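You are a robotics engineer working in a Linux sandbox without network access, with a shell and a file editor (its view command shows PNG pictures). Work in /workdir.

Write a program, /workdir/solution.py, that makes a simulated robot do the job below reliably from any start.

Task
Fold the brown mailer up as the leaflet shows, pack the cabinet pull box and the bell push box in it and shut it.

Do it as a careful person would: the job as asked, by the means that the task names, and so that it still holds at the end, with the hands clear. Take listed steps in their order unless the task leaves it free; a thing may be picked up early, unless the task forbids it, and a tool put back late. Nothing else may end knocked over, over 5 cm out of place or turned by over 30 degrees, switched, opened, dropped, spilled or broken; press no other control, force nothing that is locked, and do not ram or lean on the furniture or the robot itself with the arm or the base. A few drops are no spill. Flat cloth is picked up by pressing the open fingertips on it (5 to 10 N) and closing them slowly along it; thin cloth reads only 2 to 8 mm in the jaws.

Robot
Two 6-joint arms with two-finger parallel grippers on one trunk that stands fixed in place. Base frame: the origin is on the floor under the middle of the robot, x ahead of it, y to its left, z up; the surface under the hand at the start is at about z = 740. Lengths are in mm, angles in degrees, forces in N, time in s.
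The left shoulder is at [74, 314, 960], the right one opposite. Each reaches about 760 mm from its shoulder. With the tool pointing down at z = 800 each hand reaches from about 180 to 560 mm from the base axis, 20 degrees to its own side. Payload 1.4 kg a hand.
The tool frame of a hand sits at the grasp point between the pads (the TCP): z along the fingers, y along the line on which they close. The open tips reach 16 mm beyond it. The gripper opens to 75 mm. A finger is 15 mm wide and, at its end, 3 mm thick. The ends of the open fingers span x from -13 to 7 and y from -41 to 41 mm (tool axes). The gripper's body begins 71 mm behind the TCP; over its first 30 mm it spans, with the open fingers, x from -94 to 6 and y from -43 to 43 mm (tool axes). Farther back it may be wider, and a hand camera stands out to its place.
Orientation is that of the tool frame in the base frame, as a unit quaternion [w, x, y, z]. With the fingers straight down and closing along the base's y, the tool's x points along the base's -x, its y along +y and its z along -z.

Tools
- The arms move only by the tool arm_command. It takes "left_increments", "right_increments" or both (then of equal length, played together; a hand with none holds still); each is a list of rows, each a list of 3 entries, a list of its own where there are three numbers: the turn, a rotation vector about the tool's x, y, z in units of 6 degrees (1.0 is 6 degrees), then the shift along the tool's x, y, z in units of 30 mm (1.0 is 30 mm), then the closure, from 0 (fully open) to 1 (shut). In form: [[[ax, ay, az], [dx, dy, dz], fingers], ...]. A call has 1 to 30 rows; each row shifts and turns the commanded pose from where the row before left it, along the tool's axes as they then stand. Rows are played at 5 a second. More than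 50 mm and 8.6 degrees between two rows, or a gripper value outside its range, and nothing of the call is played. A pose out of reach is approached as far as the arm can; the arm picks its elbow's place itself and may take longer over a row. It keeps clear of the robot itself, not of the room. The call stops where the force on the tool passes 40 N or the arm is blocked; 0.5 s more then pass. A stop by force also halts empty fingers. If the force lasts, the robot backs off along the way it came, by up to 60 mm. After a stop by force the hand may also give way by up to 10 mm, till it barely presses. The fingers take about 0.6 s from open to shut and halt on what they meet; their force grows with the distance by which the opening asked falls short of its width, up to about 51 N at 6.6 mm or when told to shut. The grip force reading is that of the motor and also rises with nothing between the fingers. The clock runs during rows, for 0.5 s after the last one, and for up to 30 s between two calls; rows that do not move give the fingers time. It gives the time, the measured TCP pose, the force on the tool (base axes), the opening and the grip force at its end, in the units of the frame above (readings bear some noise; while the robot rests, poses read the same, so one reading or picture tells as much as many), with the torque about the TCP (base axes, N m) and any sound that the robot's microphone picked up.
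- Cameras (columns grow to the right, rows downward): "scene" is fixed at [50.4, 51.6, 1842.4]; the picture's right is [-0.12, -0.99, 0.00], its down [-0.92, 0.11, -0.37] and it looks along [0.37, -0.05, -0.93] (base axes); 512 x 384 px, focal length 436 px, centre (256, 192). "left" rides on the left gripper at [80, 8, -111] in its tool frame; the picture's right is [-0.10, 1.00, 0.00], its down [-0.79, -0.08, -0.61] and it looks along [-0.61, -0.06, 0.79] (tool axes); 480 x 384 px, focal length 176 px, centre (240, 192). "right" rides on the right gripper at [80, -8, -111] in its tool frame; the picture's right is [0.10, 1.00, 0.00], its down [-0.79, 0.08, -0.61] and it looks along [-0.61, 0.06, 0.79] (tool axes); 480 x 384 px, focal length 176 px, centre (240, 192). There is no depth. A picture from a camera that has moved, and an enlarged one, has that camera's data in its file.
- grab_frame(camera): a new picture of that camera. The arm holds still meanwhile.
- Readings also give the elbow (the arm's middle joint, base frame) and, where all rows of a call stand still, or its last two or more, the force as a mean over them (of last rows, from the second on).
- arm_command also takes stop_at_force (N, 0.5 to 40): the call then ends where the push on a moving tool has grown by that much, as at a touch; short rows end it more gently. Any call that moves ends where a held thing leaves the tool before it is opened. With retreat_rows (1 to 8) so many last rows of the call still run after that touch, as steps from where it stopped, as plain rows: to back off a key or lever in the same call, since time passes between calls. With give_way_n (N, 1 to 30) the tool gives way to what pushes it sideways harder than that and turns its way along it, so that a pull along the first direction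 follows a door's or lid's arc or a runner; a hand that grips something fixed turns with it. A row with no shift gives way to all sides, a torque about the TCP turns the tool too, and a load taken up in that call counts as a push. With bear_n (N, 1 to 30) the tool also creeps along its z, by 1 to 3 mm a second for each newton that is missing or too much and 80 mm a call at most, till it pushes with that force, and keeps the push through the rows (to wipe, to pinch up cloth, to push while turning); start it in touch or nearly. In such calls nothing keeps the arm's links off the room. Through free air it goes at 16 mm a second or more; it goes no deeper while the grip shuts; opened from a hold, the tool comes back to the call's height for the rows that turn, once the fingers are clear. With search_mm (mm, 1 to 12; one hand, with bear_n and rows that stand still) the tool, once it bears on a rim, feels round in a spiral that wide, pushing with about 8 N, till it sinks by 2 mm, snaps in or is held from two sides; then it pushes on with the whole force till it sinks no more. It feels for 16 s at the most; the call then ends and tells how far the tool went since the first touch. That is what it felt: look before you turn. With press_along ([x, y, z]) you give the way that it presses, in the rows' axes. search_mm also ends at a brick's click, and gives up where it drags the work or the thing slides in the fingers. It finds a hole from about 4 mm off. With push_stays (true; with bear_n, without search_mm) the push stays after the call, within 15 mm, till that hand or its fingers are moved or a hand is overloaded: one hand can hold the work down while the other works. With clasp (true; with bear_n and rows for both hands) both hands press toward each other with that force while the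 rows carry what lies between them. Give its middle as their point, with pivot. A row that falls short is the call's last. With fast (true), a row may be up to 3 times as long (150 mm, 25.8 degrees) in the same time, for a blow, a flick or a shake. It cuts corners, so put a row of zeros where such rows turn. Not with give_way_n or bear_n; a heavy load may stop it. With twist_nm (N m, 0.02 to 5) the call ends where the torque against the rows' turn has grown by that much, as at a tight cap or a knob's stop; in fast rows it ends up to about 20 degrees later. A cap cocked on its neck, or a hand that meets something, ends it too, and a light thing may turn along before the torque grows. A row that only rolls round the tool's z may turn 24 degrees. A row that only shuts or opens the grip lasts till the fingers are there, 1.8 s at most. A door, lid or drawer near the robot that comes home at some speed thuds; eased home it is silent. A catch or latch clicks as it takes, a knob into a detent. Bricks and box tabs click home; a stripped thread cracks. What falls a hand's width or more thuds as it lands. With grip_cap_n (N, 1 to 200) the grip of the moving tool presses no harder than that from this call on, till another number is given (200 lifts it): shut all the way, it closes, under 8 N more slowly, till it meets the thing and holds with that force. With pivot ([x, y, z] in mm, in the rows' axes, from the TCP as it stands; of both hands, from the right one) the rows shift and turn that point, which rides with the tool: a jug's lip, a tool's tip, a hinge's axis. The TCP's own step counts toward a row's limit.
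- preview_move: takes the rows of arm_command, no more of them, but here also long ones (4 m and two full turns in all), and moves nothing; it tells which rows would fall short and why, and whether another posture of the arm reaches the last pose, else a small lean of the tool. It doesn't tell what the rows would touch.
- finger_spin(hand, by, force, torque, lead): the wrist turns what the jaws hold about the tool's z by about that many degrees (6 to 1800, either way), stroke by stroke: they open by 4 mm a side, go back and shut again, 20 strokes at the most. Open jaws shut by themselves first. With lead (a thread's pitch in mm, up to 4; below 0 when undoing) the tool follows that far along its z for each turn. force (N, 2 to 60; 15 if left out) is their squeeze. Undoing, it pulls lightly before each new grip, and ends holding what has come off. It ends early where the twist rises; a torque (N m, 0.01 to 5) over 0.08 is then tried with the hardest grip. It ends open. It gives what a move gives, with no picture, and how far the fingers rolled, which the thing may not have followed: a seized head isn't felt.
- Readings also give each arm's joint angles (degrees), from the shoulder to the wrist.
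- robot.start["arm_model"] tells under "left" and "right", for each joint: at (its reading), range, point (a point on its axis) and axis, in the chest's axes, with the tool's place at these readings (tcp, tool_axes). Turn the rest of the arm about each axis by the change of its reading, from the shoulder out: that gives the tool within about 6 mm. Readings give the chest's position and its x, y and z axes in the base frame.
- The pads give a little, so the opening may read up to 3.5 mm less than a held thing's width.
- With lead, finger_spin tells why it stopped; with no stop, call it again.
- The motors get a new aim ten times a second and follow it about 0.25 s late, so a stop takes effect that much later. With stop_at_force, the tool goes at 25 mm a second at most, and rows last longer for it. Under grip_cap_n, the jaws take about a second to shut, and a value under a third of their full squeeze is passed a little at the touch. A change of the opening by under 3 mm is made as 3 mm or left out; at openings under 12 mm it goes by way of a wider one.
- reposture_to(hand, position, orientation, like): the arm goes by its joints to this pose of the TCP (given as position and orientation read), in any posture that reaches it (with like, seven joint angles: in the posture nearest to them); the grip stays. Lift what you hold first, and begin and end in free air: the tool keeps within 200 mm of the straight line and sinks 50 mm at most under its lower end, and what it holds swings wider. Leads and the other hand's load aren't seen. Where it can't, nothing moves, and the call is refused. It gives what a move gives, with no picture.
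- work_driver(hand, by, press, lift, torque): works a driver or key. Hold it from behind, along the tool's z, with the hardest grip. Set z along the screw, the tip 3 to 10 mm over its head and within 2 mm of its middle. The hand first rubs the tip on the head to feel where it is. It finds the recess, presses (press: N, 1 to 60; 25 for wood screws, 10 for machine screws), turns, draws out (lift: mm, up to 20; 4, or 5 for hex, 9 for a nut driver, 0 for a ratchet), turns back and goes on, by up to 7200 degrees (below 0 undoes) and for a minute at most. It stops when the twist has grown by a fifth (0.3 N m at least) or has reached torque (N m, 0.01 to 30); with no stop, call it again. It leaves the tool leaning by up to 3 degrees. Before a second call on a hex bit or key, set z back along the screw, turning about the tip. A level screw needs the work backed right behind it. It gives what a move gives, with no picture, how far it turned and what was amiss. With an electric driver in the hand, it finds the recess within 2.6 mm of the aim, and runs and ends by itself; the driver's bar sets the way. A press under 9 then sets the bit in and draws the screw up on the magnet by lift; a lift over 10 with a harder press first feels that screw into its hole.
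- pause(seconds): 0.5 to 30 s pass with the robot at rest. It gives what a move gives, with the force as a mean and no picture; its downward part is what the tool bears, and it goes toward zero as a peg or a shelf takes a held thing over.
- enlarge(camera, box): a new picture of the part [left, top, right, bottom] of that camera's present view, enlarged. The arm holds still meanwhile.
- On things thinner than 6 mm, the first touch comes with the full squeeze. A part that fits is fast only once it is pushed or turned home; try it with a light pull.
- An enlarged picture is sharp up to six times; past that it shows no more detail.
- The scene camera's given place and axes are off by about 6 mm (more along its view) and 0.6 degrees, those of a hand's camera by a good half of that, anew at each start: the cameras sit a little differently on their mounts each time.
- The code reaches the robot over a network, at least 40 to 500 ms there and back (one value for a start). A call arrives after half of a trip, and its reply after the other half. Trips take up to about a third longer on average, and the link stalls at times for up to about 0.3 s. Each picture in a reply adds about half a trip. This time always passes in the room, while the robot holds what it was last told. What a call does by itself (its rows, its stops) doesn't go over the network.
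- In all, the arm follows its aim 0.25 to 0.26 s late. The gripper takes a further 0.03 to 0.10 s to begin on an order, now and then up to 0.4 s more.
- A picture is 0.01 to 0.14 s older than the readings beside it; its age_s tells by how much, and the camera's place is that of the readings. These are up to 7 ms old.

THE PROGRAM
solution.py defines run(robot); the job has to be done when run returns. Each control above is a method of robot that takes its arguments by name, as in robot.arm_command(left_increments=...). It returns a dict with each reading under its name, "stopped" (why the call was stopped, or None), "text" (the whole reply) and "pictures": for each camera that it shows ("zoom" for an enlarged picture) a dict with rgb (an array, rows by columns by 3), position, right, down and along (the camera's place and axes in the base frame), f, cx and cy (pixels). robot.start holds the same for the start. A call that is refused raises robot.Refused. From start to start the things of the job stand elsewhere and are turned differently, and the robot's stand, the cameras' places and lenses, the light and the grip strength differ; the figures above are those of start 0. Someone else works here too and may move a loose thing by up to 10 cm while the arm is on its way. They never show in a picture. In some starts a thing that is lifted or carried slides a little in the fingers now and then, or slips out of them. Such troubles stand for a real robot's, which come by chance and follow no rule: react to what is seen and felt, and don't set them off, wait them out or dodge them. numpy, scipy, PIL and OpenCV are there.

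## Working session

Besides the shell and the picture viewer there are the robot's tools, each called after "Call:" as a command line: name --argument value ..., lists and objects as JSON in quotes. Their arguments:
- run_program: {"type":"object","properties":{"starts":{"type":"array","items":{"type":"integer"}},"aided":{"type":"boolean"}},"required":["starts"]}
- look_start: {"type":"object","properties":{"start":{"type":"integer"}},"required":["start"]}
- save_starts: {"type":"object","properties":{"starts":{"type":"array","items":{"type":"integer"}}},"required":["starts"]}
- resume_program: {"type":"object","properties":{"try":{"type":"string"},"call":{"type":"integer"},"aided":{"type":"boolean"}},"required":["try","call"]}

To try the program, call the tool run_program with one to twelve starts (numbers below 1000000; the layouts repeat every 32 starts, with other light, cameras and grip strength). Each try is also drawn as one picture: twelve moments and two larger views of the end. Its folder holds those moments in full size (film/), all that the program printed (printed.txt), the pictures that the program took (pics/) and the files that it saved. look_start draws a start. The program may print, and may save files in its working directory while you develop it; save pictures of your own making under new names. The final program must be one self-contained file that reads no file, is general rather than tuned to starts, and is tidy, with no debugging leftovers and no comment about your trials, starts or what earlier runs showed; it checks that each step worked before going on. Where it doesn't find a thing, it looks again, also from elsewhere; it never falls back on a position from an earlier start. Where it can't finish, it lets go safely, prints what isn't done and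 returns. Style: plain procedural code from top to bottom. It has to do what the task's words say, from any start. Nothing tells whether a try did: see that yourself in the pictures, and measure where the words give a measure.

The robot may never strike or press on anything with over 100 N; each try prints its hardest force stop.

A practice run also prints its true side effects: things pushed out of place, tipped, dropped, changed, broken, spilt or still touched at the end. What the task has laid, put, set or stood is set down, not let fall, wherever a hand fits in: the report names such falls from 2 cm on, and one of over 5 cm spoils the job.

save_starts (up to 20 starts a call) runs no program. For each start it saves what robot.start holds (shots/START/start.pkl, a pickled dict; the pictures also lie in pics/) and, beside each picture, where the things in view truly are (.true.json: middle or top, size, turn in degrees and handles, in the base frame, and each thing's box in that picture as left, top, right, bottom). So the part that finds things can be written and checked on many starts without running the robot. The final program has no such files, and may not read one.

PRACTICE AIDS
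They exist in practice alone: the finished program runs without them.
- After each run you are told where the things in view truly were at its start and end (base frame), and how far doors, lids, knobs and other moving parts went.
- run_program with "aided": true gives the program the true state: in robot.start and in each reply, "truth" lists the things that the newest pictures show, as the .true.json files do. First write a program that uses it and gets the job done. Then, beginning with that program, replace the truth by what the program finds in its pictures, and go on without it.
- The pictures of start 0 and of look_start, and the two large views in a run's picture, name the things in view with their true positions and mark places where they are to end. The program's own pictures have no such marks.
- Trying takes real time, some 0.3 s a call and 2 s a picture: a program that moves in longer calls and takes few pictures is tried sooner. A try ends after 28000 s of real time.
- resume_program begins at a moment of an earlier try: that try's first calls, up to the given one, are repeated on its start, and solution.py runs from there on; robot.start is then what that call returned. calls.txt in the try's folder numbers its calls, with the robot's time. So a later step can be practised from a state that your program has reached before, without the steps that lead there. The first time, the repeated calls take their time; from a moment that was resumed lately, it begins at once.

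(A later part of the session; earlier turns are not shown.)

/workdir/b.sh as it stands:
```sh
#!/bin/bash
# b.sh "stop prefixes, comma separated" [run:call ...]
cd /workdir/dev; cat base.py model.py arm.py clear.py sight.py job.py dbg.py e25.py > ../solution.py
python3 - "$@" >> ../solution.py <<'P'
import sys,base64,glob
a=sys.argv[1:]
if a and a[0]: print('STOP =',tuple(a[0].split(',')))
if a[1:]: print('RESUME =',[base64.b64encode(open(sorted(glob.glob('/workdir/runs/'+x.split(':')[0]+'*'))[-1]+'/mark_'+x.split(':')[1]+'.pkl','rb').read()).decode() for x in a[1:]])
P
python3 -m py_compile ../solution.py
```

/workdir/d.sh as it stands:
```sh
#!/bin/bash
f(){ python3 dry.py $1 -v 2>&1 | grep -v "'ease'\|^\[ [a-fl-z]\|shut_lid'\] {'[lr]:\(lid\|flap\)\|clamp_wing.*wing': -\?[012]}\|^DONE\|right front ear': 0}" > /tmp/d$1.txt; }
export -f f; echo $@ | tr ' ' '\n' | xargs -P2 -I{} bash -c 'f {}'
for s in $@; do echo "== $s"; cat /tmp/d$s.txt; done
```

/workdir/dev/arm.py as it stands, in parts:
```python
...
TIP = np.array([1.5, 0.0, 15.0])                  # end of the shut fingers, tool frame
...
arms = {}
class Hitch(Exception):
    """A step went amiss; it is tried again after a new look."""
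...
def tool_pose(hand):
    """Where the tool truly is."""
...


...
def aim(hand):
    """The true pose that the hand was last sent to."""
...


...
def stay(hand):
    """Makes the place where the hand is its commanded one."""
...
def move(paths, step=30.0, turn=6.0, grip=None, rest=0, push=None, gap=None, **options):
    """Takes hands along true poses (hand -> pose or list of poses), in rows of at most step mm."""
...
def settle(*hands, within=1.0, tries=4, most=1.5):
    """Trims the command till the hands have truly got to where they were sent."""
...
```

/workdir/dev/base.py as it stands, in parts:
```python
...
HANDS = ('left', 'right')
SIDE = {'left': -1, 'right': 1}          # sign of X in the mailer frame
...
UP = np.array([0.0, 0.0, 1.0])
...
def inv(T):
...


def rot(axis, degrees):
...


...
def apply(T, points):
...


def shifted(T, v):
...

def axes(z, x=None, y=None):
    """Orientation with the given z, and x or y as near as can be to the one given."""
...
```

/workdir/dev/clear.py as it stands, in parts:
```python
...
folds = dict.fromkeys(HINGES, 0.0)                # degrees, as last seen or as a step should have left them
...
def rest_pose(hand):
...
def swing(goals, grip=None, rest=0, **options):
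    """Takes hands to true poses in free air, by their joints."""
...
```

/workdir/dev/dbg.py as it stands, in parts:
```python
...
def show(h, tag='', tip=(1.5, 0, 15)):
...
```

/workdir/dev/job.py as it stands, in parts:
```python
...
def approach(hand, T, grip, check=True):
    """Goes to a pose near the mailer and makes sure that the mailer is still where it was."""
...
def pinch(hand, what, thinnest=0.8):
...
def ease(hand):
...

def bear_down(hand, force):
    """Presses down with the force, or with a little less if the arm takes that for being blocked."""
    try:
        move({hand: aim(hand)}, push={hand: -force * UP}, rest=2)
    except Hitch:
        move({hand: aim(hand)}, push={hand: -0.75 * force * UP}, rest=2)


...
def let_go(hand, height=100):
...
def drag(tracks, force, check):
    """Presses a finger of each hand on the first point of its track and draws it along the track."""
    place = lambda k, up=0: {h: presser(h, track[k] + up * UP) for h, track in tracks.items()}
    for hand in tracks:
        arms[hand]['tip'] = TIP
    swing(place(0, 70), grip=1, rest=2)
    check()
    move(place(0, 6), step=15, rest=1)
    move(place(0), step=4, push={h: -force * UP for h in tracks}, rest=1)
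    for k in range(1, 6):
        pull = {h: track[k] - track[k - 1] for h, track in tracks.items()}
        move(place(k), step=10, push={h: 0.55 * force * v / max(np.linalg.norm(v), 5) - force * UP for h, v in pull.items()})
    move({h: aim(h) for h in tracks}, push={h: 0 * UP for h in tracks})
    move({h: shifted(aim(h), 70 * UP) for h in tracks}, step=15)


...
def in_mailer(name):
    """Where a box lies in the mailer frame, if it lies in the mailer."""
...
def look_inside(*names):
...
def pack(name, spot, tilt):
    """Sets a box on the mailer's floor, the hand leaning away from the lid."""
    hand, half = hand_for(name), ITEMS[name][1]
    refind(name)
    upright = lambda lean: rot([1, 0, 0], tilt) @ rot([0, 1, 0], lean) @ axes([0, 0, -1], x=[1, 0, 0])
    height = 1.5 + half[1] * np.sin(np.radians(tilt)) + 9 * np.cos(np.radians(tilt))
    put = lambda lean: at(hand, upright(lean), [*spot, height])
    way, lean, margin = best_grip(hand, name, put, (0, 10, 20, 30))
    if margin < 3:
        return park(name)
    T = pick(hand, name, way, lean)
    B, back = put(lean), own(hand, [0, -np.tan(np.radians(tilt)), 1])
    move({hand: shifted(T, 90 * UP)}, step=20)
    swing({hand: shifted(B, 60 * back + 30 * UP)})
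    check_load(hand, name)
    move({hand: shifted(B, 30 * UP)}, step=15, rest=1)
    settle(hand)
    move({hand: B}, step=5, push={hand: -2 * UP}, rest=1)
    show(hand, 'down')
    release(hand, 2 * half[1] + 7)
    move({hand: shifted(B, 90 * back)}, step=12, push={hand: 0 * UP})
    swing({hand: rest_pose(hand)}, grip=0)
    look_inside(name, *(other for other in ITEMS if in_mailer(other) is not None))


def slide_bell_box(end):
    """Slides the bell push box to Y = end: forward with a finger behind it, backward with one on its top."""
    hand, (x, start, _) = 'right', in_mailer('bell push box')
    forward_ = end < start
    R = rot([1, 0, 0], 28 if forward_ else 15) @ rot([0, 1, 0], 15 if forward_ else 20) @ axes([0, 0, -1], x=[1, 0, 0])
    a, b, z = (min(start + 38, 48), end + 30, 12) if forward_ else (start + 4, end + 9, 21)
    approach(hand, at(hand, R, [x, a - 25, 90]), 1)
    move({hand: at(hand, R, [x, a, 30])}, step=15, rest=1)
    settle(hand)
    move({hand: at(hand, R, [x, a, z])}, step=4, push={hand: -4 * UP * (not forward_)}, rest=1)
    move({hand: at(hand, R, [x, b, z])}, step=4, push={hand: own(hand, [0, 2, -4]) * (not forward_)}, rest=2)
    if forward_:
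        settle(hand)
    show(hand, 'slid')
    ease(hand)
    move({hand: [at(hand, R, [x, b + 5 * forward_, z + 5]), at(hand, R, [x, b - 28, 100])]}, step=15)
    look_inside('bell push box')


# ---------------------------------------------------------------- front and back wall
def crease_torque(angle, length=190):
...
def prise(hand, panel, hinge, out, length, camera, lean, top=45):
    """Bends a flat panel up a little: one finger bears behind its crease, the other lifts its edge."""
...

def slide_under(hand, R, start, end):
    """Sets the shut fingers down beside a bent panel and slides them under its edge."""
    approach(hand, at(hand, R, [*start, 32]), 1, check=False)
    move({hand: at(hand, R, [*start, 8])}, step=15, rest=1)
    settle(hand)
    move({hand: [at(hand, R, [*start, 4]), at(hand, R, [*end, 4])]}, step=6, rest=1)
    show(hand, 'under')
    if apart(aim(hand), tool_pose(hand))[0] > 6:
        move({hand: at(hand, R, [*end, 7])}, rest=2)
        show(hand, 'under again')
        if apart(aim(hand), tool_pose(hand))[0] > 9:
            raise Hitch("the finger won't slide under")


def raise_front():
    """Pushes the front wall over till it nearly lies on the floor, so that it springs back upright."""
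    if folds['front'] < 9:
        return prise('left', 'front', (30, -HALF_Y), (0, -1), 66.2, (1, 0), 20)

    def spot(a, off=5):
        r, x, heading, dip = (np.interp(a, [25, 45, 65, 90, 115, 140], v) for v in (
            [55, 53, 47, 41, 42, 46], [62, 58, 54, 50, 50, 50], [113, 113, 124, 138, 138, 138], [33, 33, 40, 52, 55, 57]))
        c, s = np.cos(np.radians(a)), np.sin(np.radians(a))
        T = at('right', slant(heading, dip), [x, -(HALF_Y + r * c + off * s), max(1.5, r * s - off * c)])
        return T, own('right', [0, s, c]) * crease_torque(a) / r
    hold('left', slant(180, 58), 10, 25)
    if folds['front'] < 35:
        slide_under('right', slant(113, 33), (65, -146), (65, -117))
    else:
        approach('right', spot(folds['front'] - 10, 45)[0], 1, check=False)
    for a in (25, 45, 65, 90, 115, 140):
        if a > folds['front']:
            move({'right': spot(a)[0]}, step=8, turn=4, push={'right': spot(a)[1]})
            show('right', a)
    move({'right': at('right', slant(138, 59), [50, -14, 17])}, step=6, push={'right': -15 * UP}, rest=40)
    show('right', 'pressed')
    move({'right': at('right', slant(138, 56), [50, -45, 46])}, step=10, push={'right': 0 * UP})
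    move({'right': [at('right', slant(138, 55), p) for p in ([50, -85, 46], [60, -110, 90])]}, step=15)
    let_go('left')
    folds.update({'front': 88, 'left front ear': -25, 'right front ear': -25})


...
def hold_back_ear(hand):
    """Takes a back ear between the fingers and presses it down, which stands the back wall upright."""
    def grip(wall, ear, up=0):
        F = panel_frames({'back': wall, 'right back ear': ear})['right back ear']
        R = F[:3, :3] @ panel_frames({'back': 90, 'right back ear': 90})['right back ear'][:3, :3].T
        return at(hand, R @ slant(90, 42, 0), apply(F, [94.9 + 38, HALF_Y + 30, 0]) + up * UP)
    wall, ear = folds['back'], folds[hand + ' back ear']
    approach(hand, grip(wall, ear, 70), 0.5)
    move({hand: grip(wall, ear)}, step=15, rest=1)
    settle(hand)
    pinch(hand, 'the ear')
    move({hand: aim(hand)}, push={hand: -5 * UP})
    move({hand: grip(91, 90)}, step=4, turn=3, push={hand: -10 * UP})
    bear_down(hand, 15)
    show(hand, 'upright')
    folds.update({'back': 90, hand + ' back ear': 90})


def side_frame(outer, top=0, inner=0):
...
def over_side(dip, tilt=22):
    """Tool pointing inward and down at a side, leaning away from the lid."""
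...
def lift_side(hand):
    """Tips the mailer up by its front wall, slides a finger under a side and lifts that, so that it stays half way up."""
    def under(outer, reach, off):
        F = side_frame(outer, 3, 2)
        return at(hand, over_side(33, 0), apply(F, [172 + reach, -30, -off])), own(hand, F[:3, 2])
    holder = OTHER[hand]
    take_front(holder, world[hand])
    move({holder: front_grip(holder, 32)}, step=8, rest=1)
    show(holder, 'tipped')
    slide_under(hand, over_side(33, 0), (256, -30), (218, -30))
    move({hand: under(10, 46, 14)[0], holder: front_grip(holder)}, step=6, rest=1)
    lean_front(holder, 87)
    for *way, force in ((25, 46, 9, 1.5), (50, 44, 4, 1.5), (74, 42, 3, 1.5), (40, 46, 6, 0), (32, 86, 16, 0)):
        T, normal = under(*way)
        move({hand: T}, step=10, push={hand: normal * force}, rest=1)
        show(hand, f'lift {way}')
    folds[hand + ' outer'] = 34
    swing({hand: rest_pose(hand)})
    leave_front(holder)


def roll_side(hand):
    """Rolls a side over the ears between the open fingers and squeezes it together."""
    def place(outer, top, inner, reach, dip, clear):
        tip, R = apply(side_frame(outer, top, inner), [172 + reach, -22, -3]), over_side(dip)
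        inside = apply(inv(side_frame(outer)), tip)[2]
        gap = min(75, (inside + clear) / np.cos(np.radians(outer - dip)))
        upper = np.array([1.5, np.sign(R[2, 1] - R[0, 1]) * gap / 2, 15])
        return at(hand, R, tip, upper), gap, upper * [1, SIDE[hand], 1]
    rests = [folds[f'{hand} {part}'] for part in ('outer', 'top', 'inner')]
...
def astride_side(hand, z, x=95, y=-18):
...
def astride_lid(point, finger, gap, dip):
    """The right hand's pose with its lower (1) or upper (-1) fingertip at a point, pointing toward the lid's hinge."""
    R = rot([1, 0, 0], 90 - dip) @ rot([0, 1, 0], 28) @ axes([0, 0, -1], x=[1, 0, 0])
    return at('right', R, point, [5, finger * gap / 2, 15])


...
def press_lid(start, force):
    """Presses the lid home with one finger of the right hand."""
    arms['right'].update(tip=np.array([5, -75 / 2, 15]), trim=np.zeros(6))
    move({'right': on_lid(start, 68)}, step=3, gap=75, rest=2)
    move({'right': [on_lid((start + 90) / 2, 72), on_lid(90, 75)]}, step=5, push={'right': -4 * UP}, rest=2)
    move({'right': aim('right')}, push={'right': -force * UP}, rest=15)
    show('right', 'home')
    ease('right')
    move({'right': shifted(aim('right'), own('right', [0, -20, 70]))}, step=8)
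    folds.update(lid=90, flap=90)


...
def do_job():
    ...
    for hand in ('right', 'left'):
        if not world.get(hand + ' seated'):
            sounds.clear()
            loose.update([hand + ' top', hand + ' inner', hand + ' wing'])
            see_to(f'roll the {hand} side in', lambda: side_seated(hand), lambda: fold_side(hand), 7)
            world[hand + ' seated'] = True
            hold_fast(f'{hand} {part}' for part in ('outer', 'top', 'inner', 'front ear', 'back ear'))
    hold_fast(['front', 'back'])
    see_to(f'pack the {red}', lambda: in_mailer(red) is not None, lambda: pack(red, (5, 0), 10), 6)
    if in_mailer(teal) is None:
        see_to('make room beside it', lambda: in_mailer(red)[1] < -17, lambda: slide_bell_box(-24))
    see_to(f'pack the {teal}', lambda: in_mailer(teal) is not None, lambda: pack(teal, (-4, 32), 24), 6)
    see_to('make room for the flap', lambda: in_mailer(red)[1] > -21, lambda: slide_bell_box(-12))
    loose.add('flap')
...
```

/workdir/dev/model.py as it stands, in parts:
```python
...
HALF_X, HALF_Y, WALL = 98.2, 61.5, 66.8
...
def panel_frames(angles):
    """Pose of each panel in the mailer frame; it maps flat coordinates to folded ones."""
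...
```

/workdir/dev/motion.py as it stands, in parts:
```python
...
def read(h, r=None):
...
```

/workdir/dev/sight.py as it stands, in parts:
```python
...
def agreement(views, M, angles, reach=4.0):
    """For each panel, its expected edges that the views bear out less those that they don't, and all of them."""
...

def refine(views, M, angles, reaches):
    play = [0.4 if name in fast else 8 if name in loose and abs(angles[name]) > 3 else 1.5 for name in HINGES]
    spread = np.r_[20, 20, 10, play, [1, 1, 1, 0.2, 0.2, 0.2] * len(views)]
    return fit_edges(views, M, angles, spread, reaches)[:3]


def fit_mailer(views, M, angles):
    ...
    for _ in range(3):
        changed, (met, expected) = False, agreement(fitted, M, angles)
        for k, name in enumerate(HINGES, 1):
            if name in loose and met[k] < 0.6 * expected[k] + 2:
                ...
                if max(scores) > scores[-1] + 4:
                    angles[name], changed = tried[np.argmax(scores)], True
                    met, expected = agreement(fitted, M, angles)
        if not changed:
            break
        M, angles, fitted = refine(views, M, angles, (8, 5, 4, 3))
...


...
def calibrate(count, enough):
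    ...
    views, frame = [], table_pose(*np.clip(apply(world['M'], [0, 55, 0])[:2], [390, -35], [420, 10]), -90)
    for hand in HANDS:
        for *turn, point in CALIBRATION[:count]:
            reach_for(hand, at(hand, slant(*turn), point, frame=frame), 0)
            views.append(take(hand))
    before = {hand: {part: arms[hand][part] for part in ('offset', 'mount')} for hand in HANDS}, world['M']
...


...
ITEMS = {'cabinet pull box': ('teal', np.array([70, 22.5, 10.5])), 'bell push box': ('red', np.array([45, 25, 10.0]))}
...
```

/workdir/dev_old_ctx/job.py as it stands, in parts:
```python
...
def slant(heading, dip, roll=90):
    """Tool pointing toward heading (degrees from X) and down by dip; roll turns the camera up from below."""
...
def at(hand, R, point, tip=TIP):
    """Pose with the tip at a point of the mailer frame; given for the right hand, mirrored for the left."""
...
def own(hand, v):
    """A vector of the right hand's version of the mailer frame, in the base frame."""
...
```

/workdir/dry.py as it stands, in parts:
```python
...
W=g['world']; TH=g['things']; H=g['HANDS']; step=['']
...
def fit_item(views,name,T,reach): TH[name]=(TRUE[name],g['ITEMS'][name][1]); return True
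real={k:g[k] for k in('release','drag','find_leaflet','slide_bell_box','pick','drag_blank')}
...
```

```bash
cd /workdir && cp dev/job.py dev/job_058.py && cp dev/sight.py dev/sight_058.py && python3 - <<'P'
import re
p='/workdir/dev/job.py'; s=open(p).read()
def rep(a,b,n=1):
    global s
    assert s.count(a)>=1,a
    s=s.replace(a,b) if n==0 else s.replace(a,b,n)
old=s[s.index('def slide_bell_box'):s.index('# ---------------------------------------------------------------- front and back wall')]
rep(old,'''def leaning(tilt, lean):
    """Tool pointing down, tilted away from the lid and leaning to its own side."""
    return rot([1, 0, 0], tilt) @ rot([0, 1, 0], lean) @ axes([0, 0, -1], x=[1, 0, 0])


def push_bell_box(end):
    """Pushes the bell push box forward to Y = end with a finger behind it."""
    x, start, _ = in_mailer('bell push box')
    behind = min(start + 38, 48)
    place = lambda y, z: at('right', leaning(28, 15), [x, y, z])
    approach('right', place(behind - 25, 90), 1)
    move({'right': place(behind, 30)}, step=15, rest=1)
    settle('right')
    move({'right': [place(behind, 12), place(end + 30, 12)]}, step=4, rest=2)
    settle('right')
    show('right', 'slid')
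    move({'right': [place(end + 35, 17), place(end + 2, 100)]}, step=15)
    look_inside('bell push box')


def draw_bell_box(end):
    """Draws the bell push box back to Y = end with a finger on its top, while the left hand holds the mailer."""
    x, start, _ = in_mailer('bell push box')
    place = lambda y, z: at('right', leaning(12, 30), [max(x, 10), y + 8, z])
    approach('left', astride_side('left', 110), 0.6)
    move({'left': astride_side('left', 52)}, step=15, rest=1)
    settle('left')
    pinch('left', 'the side wall', 5)
    bear_down('left', 10)
    approach('right', place(start - 10, 100), 1, check=False)
    move({'right': place(start, 30)}, step=15, rest=1)
    settle('right')
    move({'right': place(start, 21)}, step=4, push={'right': -5 * UP}, rest=1)
    move({'right': place(end, 21)}, step=4, push={'right': own('right', [0, 3.5, -5])}, rest=2)
    show('right', 'slid')
    let_go('right', 90)
    ease('left')
    move({'left': aim('left')}, grip=0.6, rest=2)
    let_go('left', 70)
    swing({'left': rest_pose('left')}, grip=0)
    look_inside(*ITEMS)


''')
rep("    upright = lambda lean: rot([1, 0, 0], tilt) @ rot([0, 1, 0], lean) @ axes([0, 0, -1], x=[1, 0, 0])\n","")
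rep("at(hand, upright(lean), [*spot, height])","at(hand, leaning(tilt, lean), [*spot, height])")
rep("    R = rot([1, 0, 0], 90 - dip) @ rot([0, 1, 0], 28) @ axes([0, 0, -1], x=[1, 0, 0])\n    return at('right', R, point,","    return at('right', leaning(90 - dip, 28), point,")
rep("lambda: slide_bell_box(-24)","lambda: push_bell_box(-24)")
rep("in_mailer(red)[1] > -21, lambda: slide_bell_box(-12)","in_mailer(red)[1] > -23, lambda: draw_bell_box(-13)")
rep("pack(red, (5, 0), 10)","pack(red, (10, 0), 10)")
# front wall
old=s[s.index('def slide_under'):s.index('def raise_front')]
rep(old,'''def slide_under(hand, R, start, end, height):
    """Sets the shut fingers down beside a bent panel and slides them under its edge."""
    approach(hand, at(hand, R, [*start, 32]), 1, check=False)
    move({hand: at(hand, R, [*start, 8])}, step=15, rest=1)
    settle(hand)
    move({hand: [at(hand, R, [*start, height]), at(hand, R, [*end, height])]}, step=6, rest=1)
    show(hand, 'under')
    check_way(hand, 13)


''')
rep('''def bear_down(hand, force):''','''def check_way(hand, most):
    if np.linalg.norm(apply(aim(hand), TIP) - apply(tool_pose(hand), TIP)) > most:
        raise Hitch(f'the {hand} hand is held up')


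def bear_down(hand, force):''')
rep('''    if folds['front'] < 9:
        return prise('left', 'front', (30, -HALF_Y), (0, -1), 66.2, (1, 0), 20)''','''    if folds['front'] < 15:
        return prise('left', 'front', (30, -HALF_Y), (0, -1), 66.2, (1, 0), 20, 52 - folds['front'] / 2)''')
rep("slide_under('right', slant(113, 33), (65, -146), (65, -117))","slide_under('right', slant(113, 33), (65, -146), (65, np.interp(folds['front'], [15, 22], [-122, -116])), 2.5)")
rep('''            show('right', a)
''','''            show('right', a)
            check_way('right', 26)
''')
rep("(256, -30), (218, -30))","(256, -30), (218, -30), 4)")
rep("move({hand: grip(91, 90)}, step=4","move({hand: grip(89, 90)}, step=4")
# roll
old=s[s.index('def roll_side'):s.index("    arms[hand]['tip'] = TIP\n    move({hand: aim(hand)}, gap=32, rest=1)")]
rep(old,'''def stand_side(hand):
    """Stands a curled side upright by its outer wall, with one finger behind that and the other over the curl."""
    rests = folds[hand + ' outer']
    for k, outer in enumerate((rests - 14, rests, (rests + 90) / 2, 89)):
        R, F = over_side(max(25, outer - 45)), panel_frames({'right outer': outer})['right outer']
        lower = np.array([1.5, -np.sign(R[2, 1] - R[0, 1]) * 75 / 2, 15])
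        T = at(hand, R, apply(F, [HALF_X + np.interp(outer, [50, 90], [46, 38]), -22, -3]), lower)
        if k == 0:
            approach(hand, shifted(T, -45 * T[:3, 2]), 0, check=False)
            arms[hand]['tip'] = lower * [1, SIDE[hand], 1]
        move({hand: T}, step=8, turn=3, push={hand: own(hand, F[:3, 2]) * 0.7 * k}, rest=1)
        show(hand, f'stand {outer:.0f}', arms[hand]['tip'])


def roll_side(hand):
    """Rolls a side over the ears between the open fingers and squeezes it together."""
    def place(outer, top, inner, reach, dip, clear):
        tip, R = apply(side_frame(outer, top, inner), [172 + reach, -22, -3]), over_side(dip)
        inside = apply(inv(side_frame(outer)), tip)[2]
        gap = min(75, (inside + clear) / np.cos(np.radians(outer - dip)))
        upper = np.array([1.5, np.sign(R[2, 1] - R[0, 1]) * gap / 2, 15])
        return at(hand, R, tip, upper), gap, upper * [1, SIDE[hand], 1]
    rests = [folds[f'{hand} {part}'] for part in ('outer', 'top', 'inner')]
    ways = [(89, 97, 14, 40, 58, 4, 4), (88, 98, 38, 44, 72, 4, 3), (87, 97, 56, 46, 82, 3, 2), (87, 95, 68, 44, 90, 3, 0)]
    if rests[1] + rests[2] > 40:
        stand_side(hand)
        ways = [(90, 78, 10, 42, 48, 1, 2.5)] + [(*way[:5], 1, way[6]) for way in ways]
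    else:
        T, gap, _ = place(rests[0] - 12, *rests[1:], 46, 33, 28)
        approach(hand, T, 1 - gap / 75, check=False)
        ways = [(rests[0] + 6, 2, 2, 46, 33, 30, 1.5), (62, 4, 3, 44, 33, 40, 1.5), (80, 5, 4, 40, 33, 40, 2),
                (90, 14, 9, 38, 33, 26, 4.5), (90, 42, 8, 38, 34, 10, 4), (90, 72, 8, 38, 40, 5, 3.5)] + ways
        ways = [(*np.maximum(way[:3], rests), *way[3:]) for way in ways]
    for *way, force in ways:
        T, gap, arms[hand]['tip'] = place(*way)
        move({hand: T}, step=8, turn=3, gap=gap, push={hand: own(hand, side_frame(*way[:3])[:3, 2]) * force}, rest=1)
        show(hand, f'roll {np.round(way[:3])}', arms[hand]['tip'])
''')
open(p,'w').write(s)

p='/workdir/dev/arm.py'; s=open(p).read()
rep('''                for hand in HANDS:
                    stay(hand)
''','''                for hand in HANDS:
                    stay(hand)
                    arms[hand]['push'] = 0.7 * arms[hand]['push']
''')
open(p,'w').write(s)

p='/workdir/dev/sight.py'; s=open(p).read()
rep('''        changed, (met, expected) = False, agreement(fitted, M, angles)
''','''        before = dict(angles)
        for side in HANDS:
            if side + ' top' in loose:
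                shapes = [{}] + [dict(zip((side + ' outer', side + ' top', side + ' inner'), shape)) for shape in SIDE_SHAPES]
                angles.update(max(shapes, key=lambda shape: agreement(fitted, M, angles | shape, 5)[0].sum() - 3 * bool(shape)))
        met, expected = agreement(fitted, M, angles)
''')
rep("angles[name], changed = tried[np.argmax(scores)], True","angles[name] = tried[np.argmax(scores)]")
rep("        if not changed:\n","        if angles == before:\n")
rep('''

def refine(views''','''SIDE_SHAPES = [(90, 85, 95), (90, 70, 110)] + [(outer, *curl) for outer in (42, 50, 58) for curl in (
    (2, 2), (25, 5), (50, 5), (55, 25), (35, 55), (48, 62), (25, 68))]


def refine(views''')
open(p,'w').write(s)
P
./b.sh "" && ./d.sh 27 8 19 30
```

```text
== 27
Traceback (most recent call last):
  File "/workdir/dry.py", line 65, in <module>
    real={k:g[k] for k in('release','drag','find_leaflet','slide_bell_box','pick','drag_blank')}
            ~^^^
KeyError: 'slide_bell_box'
== 8
Traceback (most recent call last):
  File "/workdir/dry.py", line 65, in <module>
    real={k:g[k] for k in('release','drag','find_leaflet','slide_bell_box','pick','drag_blank')}
            ~^^^
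KeyError: 'slide_bell_box'
== 19
Traceback (most recent call last):
  File "/workdir/dry.py", line 65, in <module>
    real={k:g[k] for k in('release','drag','find_leaflet','slide_bell_box','pick','drag_blank')}
            ~^^^
KeyError: 'slide_bell_box'
== 30
Traceback (most recent call last):
  File "/workdir/dry.py", line 65, in <module>
    real={k:g[k] for k in('release','drag','find_leaflet','slide_bell_box','pick','drag_blank')}
            ~^^^
KeyError: 'slide_bell_box'
```

```bash
cd /workdir && cat dry.py dev/check.py
```

```text
# kinematic dry run of solution.py with perception stubbed out: dry.py START [-v]
import sys,pickle,runpy,numpy as np,os,json,glob
from scipy.spatial.transform import Rotation as R
st=pickle.load(open(f'/workdir/shots/{sys.argv[1]}/start.pkl','rb')); TR={}
for f in glob.glob(f'/workdir/shots/{sys.argv[1]}/pics/*.true.json'):
    for t in json.load(open(f))['things']: TR[t['name']]=t
os.makedirs(f'/tmp/dry{sys.argv[1]}',exist_ok=True); os.chdir(f'/tmp/dry{sys.argv[1]}')
G=runpy.run_path('/workdir/solution.py',init_globals={'NO_TRACE':1}); g=G['run'].__globals__
exec(open('/workdir/dev/check.py').read(),g)
W=g['world']; TH=g['things']; H=g['HANDS']; step=['']
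class Robot:
    class Refused(Exception): pass
    start=st
    def __init__(s):
        s.s={k:v for k,v in st.items() if k not in('pictures','arm_model')}; s.T={}; s.n=0; s.held={h:0 for h in H}
        for h in H:
            w,x,y,z=st[h+'_orientation']; s.T[h]=g['pose'](R.from_quat([x,y,z,w]).as_matrix(),st[h+'_position'])
    def arm_command(s,**k):
        worst=[999]*5; n=max(len(k.get(h+'_increments') or []) for h in H)
        if not hasattr(s,'q'): s.q={h:g['read_joints'](h) for h in H}; s.gap={h:75 for h in H}
        TT=dict(s.T); hit={}
        for i in range(n):
            for h in H:
                if k.get(h+'_increments'):
                    a,d,f=k[h+'_increments'][i]; TT[h]=TT[h]@g['twist'](np.r_[np.array(d)*30,np.array(a)*6]); s.q[h]=g['inverse'](h,TT[h],s.q[h],False)[0]; s.gap[h]=75*(1-f)
            if i%3==0 or i==n-1:
                B={h:g['arm_balls'](h,s.q[h],s.gap[h]) for h in H}
                for h in H:
                    if k.get(h+'_increments'):
                        A=g['arm_balls'](h,s.q[h]-g['arms'][h]['lean'],s.gap[h])
                        for nm,v in TH.items():
                            if nm in('foot','face') or g['in_mailer'](nm) is None and 'aside' not in step[0] and 'pack' not in step[0]: hit[h[0]+':'+nm[:4]]=min(g['gap_to_block'](A,*v).min()-5,hit.get(h[0]+':'+nm[:4],99))
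                        A=A[:len(g['FINGER'])*2+len(g['BODY'])]; A=A[A[:,3]>0]
                        for nm,v in g['gap_panels'](A,W['M'],g['folds']).items(): hit[h[0]+':'+nm]=min(v,hit.get(h[0]+':'+nm,99))
                worst=np.minimum(worst,[g['gap_between'](B['left'],B['right']),min(map(g['gap_plate'],B.values())),g['margin']('left',s.q['left']),g['margin']('right',s.q['right']),999])
        s.n+=1
        hit={k:round(v) for k,v in hit.items() if v<0}
        fn=[f.function for f in __import__('inspect').stack(0)[2:9] if f.function not in('send','move','reach_for','f','<lambda>','see_to','do_job','run','<module>')]
        if hit: print('  !!',step[0],fn,hit)
        if worst[0]<0 or worst[1]<10 or min(worst[2:])<2: print(__import__("inspect").stack(0)[4].lineno,'  !!',step[0],fn,'arms,plate,jl,jr',np.round(worst[:4]),s.q['left'].round() if worst[2]<2 else '',s.q['right'].round() if worst[3]<2 else '')
        for h in H:
            rows=k.get(h+'_increments')
            if not rows: continue
            assert len(rows)<=30
            for a,d,f in rows:
                assert np.linalg.norm(a)*6<=8.6 and np.linalg.norm(d)*30<=50 and 0<=f<=1,(a,d,f)
                s.T[h]=s.T[h]@g['twist'](np.r_[np.array(d)*30,np.array(a)*6])
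            if 'grip_cap_n' in k: s.held[h]={12:66,15:48,10:8,200:8}[k['grip_cap_n']]
            if f<1: s.held[h]=0
            q=g['arms'][h]['q']; T=g['forward'](h,q)[0]
            x,y,z,w=R.from_matrix(T[:3,:3]).as_quat(); s.s[h+'_orientation']=[w,x,y,z]; s.s[h+'_position']=list(T[:3,3]); s.s[h+'_joint angles']=list(np.insert(q,2,0)); s.s[h+'_finger_gap']=max(75*(1-f),s.held[h])
        s.s['t']=round(s.s['t']+n*.2+.7,1); return dict(s.s,pictures={},stopped=None,text='',heard='click, click' if k.get('grip_cap_n')==10 else None)
    def resume(s,S):
        s.s=dict(S['last']); s.T={h:S['arms'][h]['sent'] for h in H}; s.q={h:S['arms'][h]['q'] for h in H}; s.gap={h:75*(1-S['arms'][h]['grip']) for h in H}
    def reposture_to(s,**k): return dict(s.s)
    def pause(s,seconds): s.s['t']+=seconds; return dict(s.s)
tp=g['table_pose']; TRUE={n:tp(*TR[n]['centre'][:2],TR[n]['yaw'],750) for n in g['ITEMS']}
def mark(n):
    step[0]=n
    if '-v' in sys.argv: print('[',n,round(g['last']['t']))
def look(hands=H):
    for turn in (0,35)[:3-len(hands)]: g['swing']({h:g['look_pose'](h,145+turn) for h in hands},grip=0,rest=2)
    return []
def fit_item(views,name,T,reach): TH[name]=(TRUE[name],g['ITEMS'][name][1]); return True
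real={k:g[k] for k in('release','drag','find_leaflet','slide_bell_box','pick','drag_blank')}
def pick(hand,name,*a):
    T=real['pick'](hand,name,*a); TRUE['in hand']=(name,g['inv'](T)@TRUE[name]); return T
def release(hand,gap):
    n,D=TRUE['in hand']; P=g['aim'](hand)@D; TRUE[n]=tp(*P[:2,3],g['yaw_of'](P),750); real['release'](hand,gap)
def drag(tracks,force,check):
    real['drag'](tracks,force,check)
    if len(tracks)==1:
        for h,t in tracks.items():
            n=[n for n in g['ITEMS'] if g['hand_for'](n)==h][0]; TRUE[n]=g['shifted'](TRUE[n],t[-1]-t[0])
    else:
        a,b=tracks.values(); ang=lambda v:np.degrees(np.arctan2(v[1],v[0])); Rz=g['rot'](g['UP'],ang(a[-1]-b[-1])-ang(a[0]-b[0])); W['M']=g['pose'](Rz,a[-1]-Rz@a[0])@W['M']
def slide(end):
    real['slide_bell_box'](end); n='bell push box'; TRUE[n]=W['M']@g['twist']([5,end,10,0,0,0]); fit_item(0,n,0,0)
def take_stock():
    m=TR['brown mailer']; W['M']=tp(*m['centre'][:2],m['yaw'])
    for n in g['ITEMS']: fit_item(0,n,0,0)
    L=json.load(open('/workdir/dev/leaflets.json'))[sys.argv[1]]; T=tp(*L,740)
    TH.update(foot=(T,np.array([210,97,3])),face=(T@g['twist']([0,-20,133,-29.5,0,0]),np.array([210,4,153])))
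    g['survey'](); g['calibrate'](4,3)
g.update(mark=mark,look=look,glance=lambda h:0,take=lambda *a:0,fit_item=fit_item,solve_calibration=lambda v:9,release=release,drag=drag,pick=pick,take_stock=take_stock,slide_bell_box=slide,save=lambda:0,show=lambda *a:0,where=lambda:0)
REC=[]; rmove=g['move']
def move(paths,*a,**k):
    fn=[f.function for f in __import__('inspect').stack(0)[1:6]]
    rmove(paths,*a,**k)
    for h,p in paths.items():
        for T in ([p] if isinstance(p,np.ndarray) else p): REC.append((step[0],fn,h,g['inv'](W['M'])@T,75*(1-g['arms'][h]['grip'])))
rreach=g['reach_for']
def reach_for(h,T,*a):
    rreach(h,T,*a); REC.append((step[0],[f.function for f in __import__('inspect').stack(0)[1:6]],h,g['inv'](W['M'])@T,75*(1-g['arms'][h]['grip'])))
g.update(move=move,reach_for=reach_for)
r=Robot(); G['run'](r); pickle.dump(REC,open('rec.pkl','wb')); print('dry ok, t=',r.s['t'],'calls',r.n)
FING=FINGER
def gap_between(A,B):
    from scipy.spatial.distance import cdist
    return (cdist(A[:,:3],B[:,:3])-A[:,3:]-B[:,3]).min()
def gap_plate(A):
    A=A[A[:,0]<400]; A=A[np.hypot(A[:,0]-70,np.abs(A[:,1])-300)>110]
    if not len(A): return 200
    d=np.maximum(np.abs(A[:,:3]-[32,0,886])-[133,425,7],0)
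    return (np.linalg.norm(d,axis=1)-A[:,3]).min()
def gap_panels(A,M,ang):
    out={}
    for n,F in panel_frames(ang).items():
        p=apply(inv(M@F),A[:,:3]); o=PANELS[n][3]; a=o; b=np.roll(o,-1,0)
        t=np.clip(((p[:,None,:2]-a)*(b-a)).sum(-1)/((b-a)**2).sum(-1),0,1)
        d=np.linalg.norm(p[:,None,:2]-a-t[...,None]*(b-a),axis=-1).min(1)*~inside(o,p[:,:2])
        out[n]=(np.hypot(d,np.maximum(np.abs(p[:,2])-1.5,0))-A[:,3]).min()
    return out
def margin(h,q):
    lo,hi=arms[h]['range'].T
    return min((q-lo).min(),(hi-q).min(),q[2]-25)
def inside(o,p):
    a=o; b=np.roll(o,-1,0)
    c=((a[:,1]>p[:,None,1])!=(b[:,1]>p[:,None,1]))&(p[:,None,0]<(b[:,0]-a[:,0])*(p[:,None,1]-a[:,1])/(b[:,1]-a[:,1]+1e-12)+a[:,0])
    return c.sum(1)%2==1
```

```bash
cd /workdir && python3 - <<'P'
p='/workdir/dry.py'; s=open(p).read()
s=s.replace("'slide_bell_box','pick'","'push_bell_box','draw_bell_box','roll_side','pick'")
s=s.replace("""def slide(end):
    real['slide_bell_box'](end); n='bell push box'; TRUE[n]=W['M']@g['twist']([5,end,10,0,0,0]); fit_item(0,n,0,0)""",
"""def slide(end):
    real['push_bell_box' if end<-20 else 'draw_bell_box'](end); n='bell push box'; TRUE[n]=W['M']@g['twist']([10,-33 if end<-20 else end,10,0,0,0]); fit_item(0,n,0,0)
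def roll_side(hand):
    if os.environ.get('CURL'): g['folds'].update({hand+' outer':49,hand+' top':37,hand+' inner':56})
    real['roll_side'](hand)""")
s=s.replace("slide_bell_box=slide,","push_bell_box=slide,draw_bell_box=slide,roll_side=roll_side,")
open(p,'w').write(s)
P
./d.sh 27 8 19 30; CURL=1 ./d.sh 27 8
```

```text
== 27
   places [(410.0, 110.0, -56), (430.0, 10.0, -90), (442.0, 10.0, -92)]
   park cabinet pull box 0 0 25
   park bell push box 0 24 35
   drag [410. 110.] -56 [-120.   92.] [ 60. -95.] -20
   !! route right -7 106 19
92   !! make room for the flap ['let_go', 'draw_bell_box', 'slide'] arms,plate,jl,jr [-4. 72. 62. 62.]  
dry ok, t= 1109.5 calls 483
== 8
   places [(406.0, 182.0, -48), (430.0, 55.0, -106), (424.0, 2.0, -94)]
   park cabinet pull box 0 0 25
   park bell push box 180 0 42
   drag [406. 182.] -48 [-120.   92.] [120. -92.] 61
92   !! raise the back wall ['raise_back'] arms,plate,jl,jr [499.  -1.   1.  19.] [  -7.  -19.  174.   -1.   49. -108.] 
   !! route right -3 106 20
92   !! make room for the flap ['let_go', 'draw_bell_box', 'slide'] arms,plate,jl,jr [-4. 72. 62. 62.]  
92   !! shut the lid ['fold_flap', 'ready_lid', 'shut_lid'] arms,plate,jl,jr [152. 101.  28.   2.]  [ 13.  37. 142. -86.  26. -89.]
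92   !! shut the lid ['fold_flap', 'ready_lid', 'shut_lid'] arms,plate,jl,jr [152. 101.  28.   2.]  [ 13.  37. 142. -86.  26. -89.]
dry ok, t= 1177.3 calls 507
== 19
   places [(410.0, 110.0, -56), (430.0, 40.0, -101), (442.0, 10.0, -92)]
   park cabinet pull box 0 0 23
   park bell push box 0 0 28
   drag [395.  40.] -22 [60. 95.] [ 60. -95.] 50
   drag [410. 110.] -56 [-60. 190.] [120. -92.] -26
   !! route right -7 106 19
92   !! make room for the flap ['let_go', 'draw_bell_box', 'slide'] arms,plate,jl,jr [-4. 72. 62. 62.]  
dry ok, t= 1168.1 calls 511
== 30
   places [(406.0, 182.0, -48), (430.0, 25.0, -96), (442.0, 10.0, -92)]
   park cabinet pull box 180 0 25
   park bell push box 180 0 40
   drag [396. 239.] -111 [-120.  -92.] [120.  92.] 81
   drag [399. 192.] -61 [-120.   92.] [203.   0.] 42
   drag [406. 182.] -48 [-120.   92.] [120. -92.] -12
92   !! raise the back wall ['raise_back'] arms,plate,jl,jr [499.  -1.   1.  19.] [  -7.  -19.  174.   -1.   50. -107.] 
92   !! make room for the flap ['let_go', 'draw_bell_box', 'slide'] arms,plate,jl,jr [-4. 72. 62. 62.]  
dry ok, t= 1198.3 calls 529
== 27
   places [(410.0, 110.0, -56), (430.0, 10.0, -90), (442.0, 10.0, -92)]
   park cabinet pull box 0 0 25
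   park bell push box 0 24 35
   drag [410. 110.] -56 [-120.   92.] [ 60. -95.] -20
   !! route right -7 106 19
  !! roll the right side in ['roll_side', 'roll_side', 'close_side', 'fold_side'] {'r:right inner': -6}
  !! roll the right side in ['roll_side', 'roll_side', 'close_side', 'fold_side'] {'r:right inner': -3}
  !! roll the left side in ['roll_side', 'roll_side', 'close_side', 'fold_side'] {'l:left inner': -6}
  !! roll the left side in ['roll_side', 'roll_side', 'close_side', 'fold_side'] {'l:left inner': -3}
92   !! make room for the flap ['let_go', 'draw_bell_box', 'slide'] arms,plate,jl,jr [-4. 72. 62. 62.]  
dry ok, t= 1105.5 calls 481
== 8
   places [(406.0, 182.0, -48), (430.0, 55.0, -106), (424.0, 2.0, -94)]
   park cabinet pull box 0 0 25
   park bell push box 180 0 42
   drag [406. 182.] -48 [-120.   92.] [120. -92.] 61
92   !! raise the back wall ['raise_back'] arms,plate,jl,jr [499.  -1.   1.  19.] [  -7.  -19.  174.   -1.   49. -108.] 
  !! roll the right side in ['roll_side', 'roll_side', 'close_side', 'fold_side'] {'r:right inner': -7}
  !! roll the right side in ['roll_side', 'roll_side', 'close_side', 'fold_side'] {'r:right inner': -2}
  !! roll the left side in ['roll_side', 'roll_side', 'close_side', 'fold_side'] {'l:left inner': -6}
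  !! roll the left side in ['roll_side', 'roll_side', 'close_side', 'fold_side'] {'l:left inner': -3}
92   !! make room for the flap ['let_go', 'draw_bell_box', 'slide'] arms,plate,jl,jr [-4. 72. 62. 62.]  
92   !! shut the lid ['fold_flap', 'ready_lid', 'shut_lid'] arms,plate,jl,jr [152. 101.  28.   2.]  [ 13.  37. 142. -86.  26. -89.]
92   !! shut the lid ['fold_flap', 'ready_lid', 'shut_lid'] arms,plate,jl,jr [152. 101.  28.   2.]  [ 13.  37. 142. -86.  26. -89.]
dry ok, t= 1174.1 calls 505
```

```bash
cd /workdir && python3 - <<'P'
p='/workdir/dev/job.py'; s=open(p).read()
s=s.replace("""    let_go('right', 90)
    ease('left')""","""    ease('right')
    move({'right': shifted(aim('right'), own('right', [50, -18, 100]))}, step=15)
    ease('left')""")
open(p,'w').write(s)
P
./b.sh "" && ./d.sh 7 16
```

```text
== 7
   places [(410.0, 110.0, -56), (430.0, 25.0, -96), (442.0, 10.0, -92)]
   park cabinet pull box 0 0 23
   park bell push box 180 0 32
   drag [410. 110.] -56 [-120.   92.] [135.   0.] 80
   !! route right -7 106 19
dry ok, t= 1149.6 calls 500
== 16
   places [(410.0, 110.0, -56), (430.0, 25.0, -96), (442.0, 10.0, -92)]
   park cabinet pull box 0 0 20
   park bell push box 180 0 37
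   drag [366.  67.] -64 [-120.   92.] [120.  92.] 45
   drag [410. 110.] -56 [-120.   92.] [120. -92.] -30
   !! route right -7 106 19
dry ok, t= 1160.0 calls 510
```

Call:
run_program --starts '[104,126,115,127,120,98,103,112,119,106,125,99]' --aided true

```text
start 104: the program ran to its end; ended at 685 s after 293 calls; force stops 2, the hardest at 40 N; side effects: none; picture: runs/059_start104/film.png
truly, at the start (base frame, mm): brown mailer middle [364.0, 196.0, 741.0], turned -88.0 degrees; cabinet pull box middle [446.0, 479.0, 750.0], turned -66.0 degrees; brown mailer inside top [368.0, 196.0, 743.0], turned -88.0 degrees; bell push box middle [307.0, -234.0, 750.0], turned -23.0 degrees; brown mailer right front ear middle [275.0, 70.0, 741.0], turned to -0.0 degrees (shut 90.0, open 0.0); brown mailer right inner wall middle [372.0, -9.0, 741.0], turned to 0.0 degrees (shut 90.0, open 0.0); brown mailer right wall top middle [371.0, 27.0, 741.0], turned to 0.0 degrees (shut 90.0, open 0.0); brown mailer right outer wall middle [369.0, 64.0, 741.0], turned to 0.0 degrees (shut 90.0, open 0.0); brown mailer front wall middle [270.0, 193.0, 741.0], turned to 0.0 degrees (shut 90.0, open 0.0); brown mailer right back ear middle [463.0, 77.0, 741.0], turned to 0.0 degrees (shut 90.0, open 0.0); brown mailer left inner wall middle [357.0, 401.0, 741.0], turned to 0.0 degrees (shut 90.0, open 0.0); brown mailer back wall middle [460.0, 200.0, 741.0], turned to -0.0 degrees (shut 90.0, open 0.0); brown mailer left wall top middle [358.0, 365.0, 741.0], turned to 0.0 degrees (shut 90.0, open 0.0); brown mailer left front ear middle [266.0, 315.0, 741.0], turned to -0.0 degrees (shut 90.0, open 0.0); brown mailer right lid wing middle [558.0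, 91.0, 741.0], turned to 0.0 degrees (shut 90.0, open 0.0); brown mailer left outer wall middle [360.0, 328.0, 741.0], turned to 0.0 degrees (shut 90.0, open 0.0)
truly, at the end (base frame, mm): brown mailer middle [461.0, 154.0, 742.0], turned -34.0 degrees; cabinet pull box middle [402.0, 574.0, 750.0], turned 178.0 degrees; brown mailer inside top [463.0, 157.0, 743.0], turned -34.0 degrees; brown mailer front wall middle [414.0, 86.0, 767.0], turned to 50.9 degrees (shut 90.0, open 0.0); brown mailer right front ear middle [516.0, 17.0, 766.0], turned to 0.0 degrees (shut 90.0, open 0.0); brown mailer left back ear middle [413.0, 300.0, 742.0], turned to 0.1 degrees (shut 90.0, open 0.0); brown mailer left lid wing middle [477.0, 372.0, 750.0], turned to 19.2 degrees (shut 90.0, open 0.0); brown mailer left front ear middle [314.0, 156.0, 766.0], turned to 0.0 degrees (shut 90.0, open 0.0); brown mailer left outer wall middle [352.0, 228.0, 742.0], turned to 0.0 degrees (shut 90.0, open 0.0); brown mailer back wall middle [515.0, 232.0, 742.0], turned to -0.4 degrees (shut 90.0, open 0.0); brown mailer left wall top middle [322.0, 249.0, 742.0], turned to 0.0 degrees (shut 90.0, open 0.0); brown mailer lid middle [568.0, 309.0, 742.0], turned to 0.1 degrees (shut 90.0, open 0.0); brown mailer left inner wall middle [292.0, 270.0, 742.0], turned to -0.0 degrees (shut 90.0, open 0.0); brown mailer right outer wall middle [570.0, 79.0, 742.0], turned to 0.0 degrees (shut 90.0, open 0.0); brown mailer right wall top middle [600.0, 58.0, 742.0], turned to -0.0 degrees (shut 90.0, open 0.0); brown mailer tuck flap middle [618.0, 383.0, 741.0], turned to 0.1 degrees (shut 90.0, open 0.0)
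truly, parts that move: brown mailer right front ear turns from 90 (shut) to 0 (open) degrees: -0 at the start, -0 to -0 on the way, 0 at the end; brown mailer right inner wall turns from 90 (shut) to 0 (open) degrees: 0 at the start, 0 to 0 on the way, 0 at the end; brown mailer right wall top turns from 90 (shut) to 0 (open) degrees: 0 at the start, 0 to 0 on the way, -0 at the end; brown mailer right outer wall turns from 90 (shut) to 0 (open) degrees: 0 at the start, 0 to 0.1 on the way, 0 at the end; brown mailer front wall turns from 90 (shut) to 0 (open) degrees: 0 at the start, 0 to 116.3 on the way, 50.9 at the end; brown mailer right back ear turns from 90 (shut) to 0 (open) degrees: 0 at the start, 0 to 0 on the way, 0 at the end; brown mailer left inner wall turns from 90 (shut) to 0 (open) degrees: 0 at the start, 0 to 0 on the way, -0 at the end; brown mailer back wall turns from 90 (shut) to 0 (open) degrees: -0 at the start, -0.4 to -0 on the way, -0.4 at the end
raise the front wall: the right hand is held up
raise the front wall: the right hand is held up
raise the front wall: the right hand is held up
raise the front wall: stopped in row 20 (right hand): the force on the tool passed its limit at 40 N (the readings are from after the stop); the commanded pose is now the measured one
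raise the front wall: stopped in row 20 (right hand): the force on the tool passed its limit at 40 N (the readings are from after the stop); the commanded pose is now the measured one
raise the front wall: the right hand is held up
raise the front wall: the right hand is held up
UNFINISHED raise the front wall

start 126: the program ran to its end; ended at 670 s after 314 calls; force stops 0; side effects: none; picture: runs/059_start126/film.png
truly, at the start (base frame, mm): brown mailer middle [391.0, 297.0, 741.0], turned -161.0 degrees; cabinet pull box middle [277.0, 515.0, 750.0], turned -12.0 degrees; brown mailer inside top [393.0, 293.0, 743.0], turned -161.0 degrees; bell push box middle [386.0, -259.0, 750.0], turned 37.0 degrees; brown mailer front wall middle [361.0, 387.0, 741.0], turned to 0.0 degrees (shut 90.0, open 0.0); brown mailer right front ear middle [245.0, 346.0, 741.0], turned to -0.0 degrees (shut 90.0, open 0.0); brown mailer left front ear middle [477.0, 425.0, 741.0], turned to -0.0 degrees (shut 90.0, open 0.0); brown mailer right outer wall middle [267.0, 254.0, 741.0], turned to 0.0 degrees (shut 90.0, open 0.0); brown mailer right wall top middle [232.0, 242.0, 741.0], turned to 0.0 degrees (shut 90.0, open 0.0); brown mailer left outer wall middle [516.0, 340.0, 741.0], turned to 0.0 degrees (shut 90.0, open 0.0); brown mailer back wall middle [422.0, 207.0, 741.0], turned to -0.0 degrees (shut 90.0, open 0.0); brown mailer right inner wall middle [197.0, 231.0, 741.0], turned to 0.0 degrees (shut 90.0, open 0.0); brown mailer left wall top middle [551.0, 352.0, 741.0], turned to 0.0 degrees (shut 90.0, open 0.0); brown mailer right back ear middle [306.0, 169.0, 741.0], turned to 0.0 degrees (shut 90.0, open 0.0); brown mailer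 left back ear middle [538.0, 248.0, 741.0], turned to 0.0 degrees (shut 90.0, open 0.0); brown mailer left inner wall middle [585.0, 363.0, 741.0], turned to 0.0 degrees (shut 90.0, open 0.0)
truly, at the end (base frame, mm): brown mailer middle [494.0, 191.0, 742.0], turned -29.0 degrees; cabinet pull box middle [374.0, 533.0, 750.0], turned -1.0 degrees; brown mailer inside top [496.0, 194.0, 743.0], turned -29.0 degrees; bell push box middle [328.0, -425.0, 750.0], turned -1.0 degrees; brown mailer front wall middle [455.0, 119.0, 768.0], turned to 52.5 degrees (shut 90.0, open 0.0); brown mailer left back ear middle [433.0, 332.0, 742.0], turned to 0.0 degrees (shut 90.0, open 0.0); brown mailer left front ear middle [348.0, 179.0, 767.0], turned to -0.0 degrees (shut 90.0, open 0.0); brown mailer right front ear middle [562.0, 60.0, 767.0], turned to 0.0 degrees (shut 90.0, open 0.0); brown mailer left lid wing middle [489.0, 410.0, 750.0], turned to 18.9 degrees (shut 90.0, open 0.0); brown mailer left outer wall middle [379.0, 255.0, 742.0], turned to 0.0 degrees (shut 90.0, open 0.0); brown mailer left wall top middle [347.0, 273.0, 742.0], turned to 0.0 degrees (shut 90.0, open 0.0); brown mailer left inner wall middle [315.0, 290.0, 742.0], turned to 0.0 degrees (shut 90.0, open 0.0); brown mailer back wall middle [540.0, 274.0, 742.0], turned to -0.3 degrees (shut 90.0, open 0.0); brown mailer lid middle [586.0, 356.0, 742.0], turned to 0.1 degrees (shut 90.0, open 0.0); brown mailer right outer wall middle [610.0, 127.0, 742.0], turned to 0.0 degrees (shut 90.0, open 0.0); brown mailer right wall top middle [642.0, 109.0, 742.0], turned to -0.0 degrees (shut 90.0, open 0.0)
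truly, parts that move: brown mailer front wall turns from 90 (shut) to 0 (open) degrees: 0 at the start, 0 to 120.5 on the way, 52.5 at the end; brown mailer right front ear turns from 90 (shut) to 0 (open) degrees: -0 at the start, -0 to -0 on the way, 0 at the end; brown mailer left front ear turns from 90 (shut) to 0 (open) degrees: -0 at the start, -0 to -0 on the way, -0 at the end; brown mailer right outer wall turns from 90 (shut) to 0 (open) degrees: 0 at the start, 0 to 0.2 on the way, 0 at the end; brown mailer right wall top turns from 90 (shut) to 0 (open) degrees: 0 at the start, 0 to 0 on the way, -0 at the end; brown mailer left outer wall turns from 90 (shut) to 0 (open) degrees: 0 at the start, 0 to 0 on the way, 0 at the end; brown mailer back wall turns from 90 (shut) to 0 (open) degrees: -0 at the start, -0.5 to -0 on the way, -0.3 at the end; brown mailer right inner wall turns from 90 (shut) to 0 (open) degrees: 0 at the start, 0 to 0 on the way, 0 at the end
raise the front wall: the right hand is held up
raise the front wall: the right hand is held up
raise the front wall: the right hand is held up
raise the front wall: the right hand is held up
raise the front wall: the right hand is held up
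raise the front wall: the right hand is held up
raise the front wall: the right hand is held up
UNFINISHED raise the front wall

start 115: the program ran to its end; ended at 2100 s after 1144 calls; force stops 0; side effects: none; picture: runs/059_start115/film.png
truly, at the start (base frame, mm): brown mailer middle [317.0, -51.0, 741.0], turned 28.0 degrees; cabinet pull box middle [490.0, 279.0, 750.0], turned 149.0 degrees; brown mailer inside top [315.0, -48.0, 743.0], turned 28.0 degrees; bell push box middle [450.0, -348.0, 750.0], turned 76.0 degrees; brown mailer front wall middle [362.0, -135.0, 741.0], turned to 0.0 degrees (shut 90.0, open 0.0); brown mailer left front ear middle [253.0, -192.0, 741.0], turned to -0.0 degrees (shut 90.0, open 0.0); brown mailer left outer wall middle [201.0, -113.0, 741.0], turned to -0.0 degrees (shut 90.0, open 0.0); brown mailer right front ear middle [469.0, -77.0, 741.0], turned to -0.0 degrees (shut 90.0, open 0.0); brown mailer right outer wall middle [434.0, 10.0, 741.0], turned to 0.0 degrees (shut 90.0, open 0.0); brown mailer back wall middle [273.0, 33.0, 741.0], turned to -0.0 degrees (shut 90.0, open 0.0); brown mailer left back ear middle [165.0, -26.0, 741.0], turned to 0.0 degrees (shut 90.0, open 0.0); brown mailer right wall top middle [466.0, 28.0, 741.0], turned to 0.0 degrees (shut 90.0, open 0.0); brown mailer right inner wall middle [498.0, 45.0, 741.0], turned to 0.0 degrees (shut 90.0, open 0.0); brown mailer right back ear middle [381.0, 89.0, 741.0], turned to 0.0 degrees (shut 90.0, open 0.0); brown mailer right lid wing middle [327.0, 168.0, 741.0], turned to 0.0 degrees (shut 90.0, open 0.0); brown mailer lid middle [229.0, 115.0, 741.0], turned to -0.0 degrees (shut 90.0, open 0.0)
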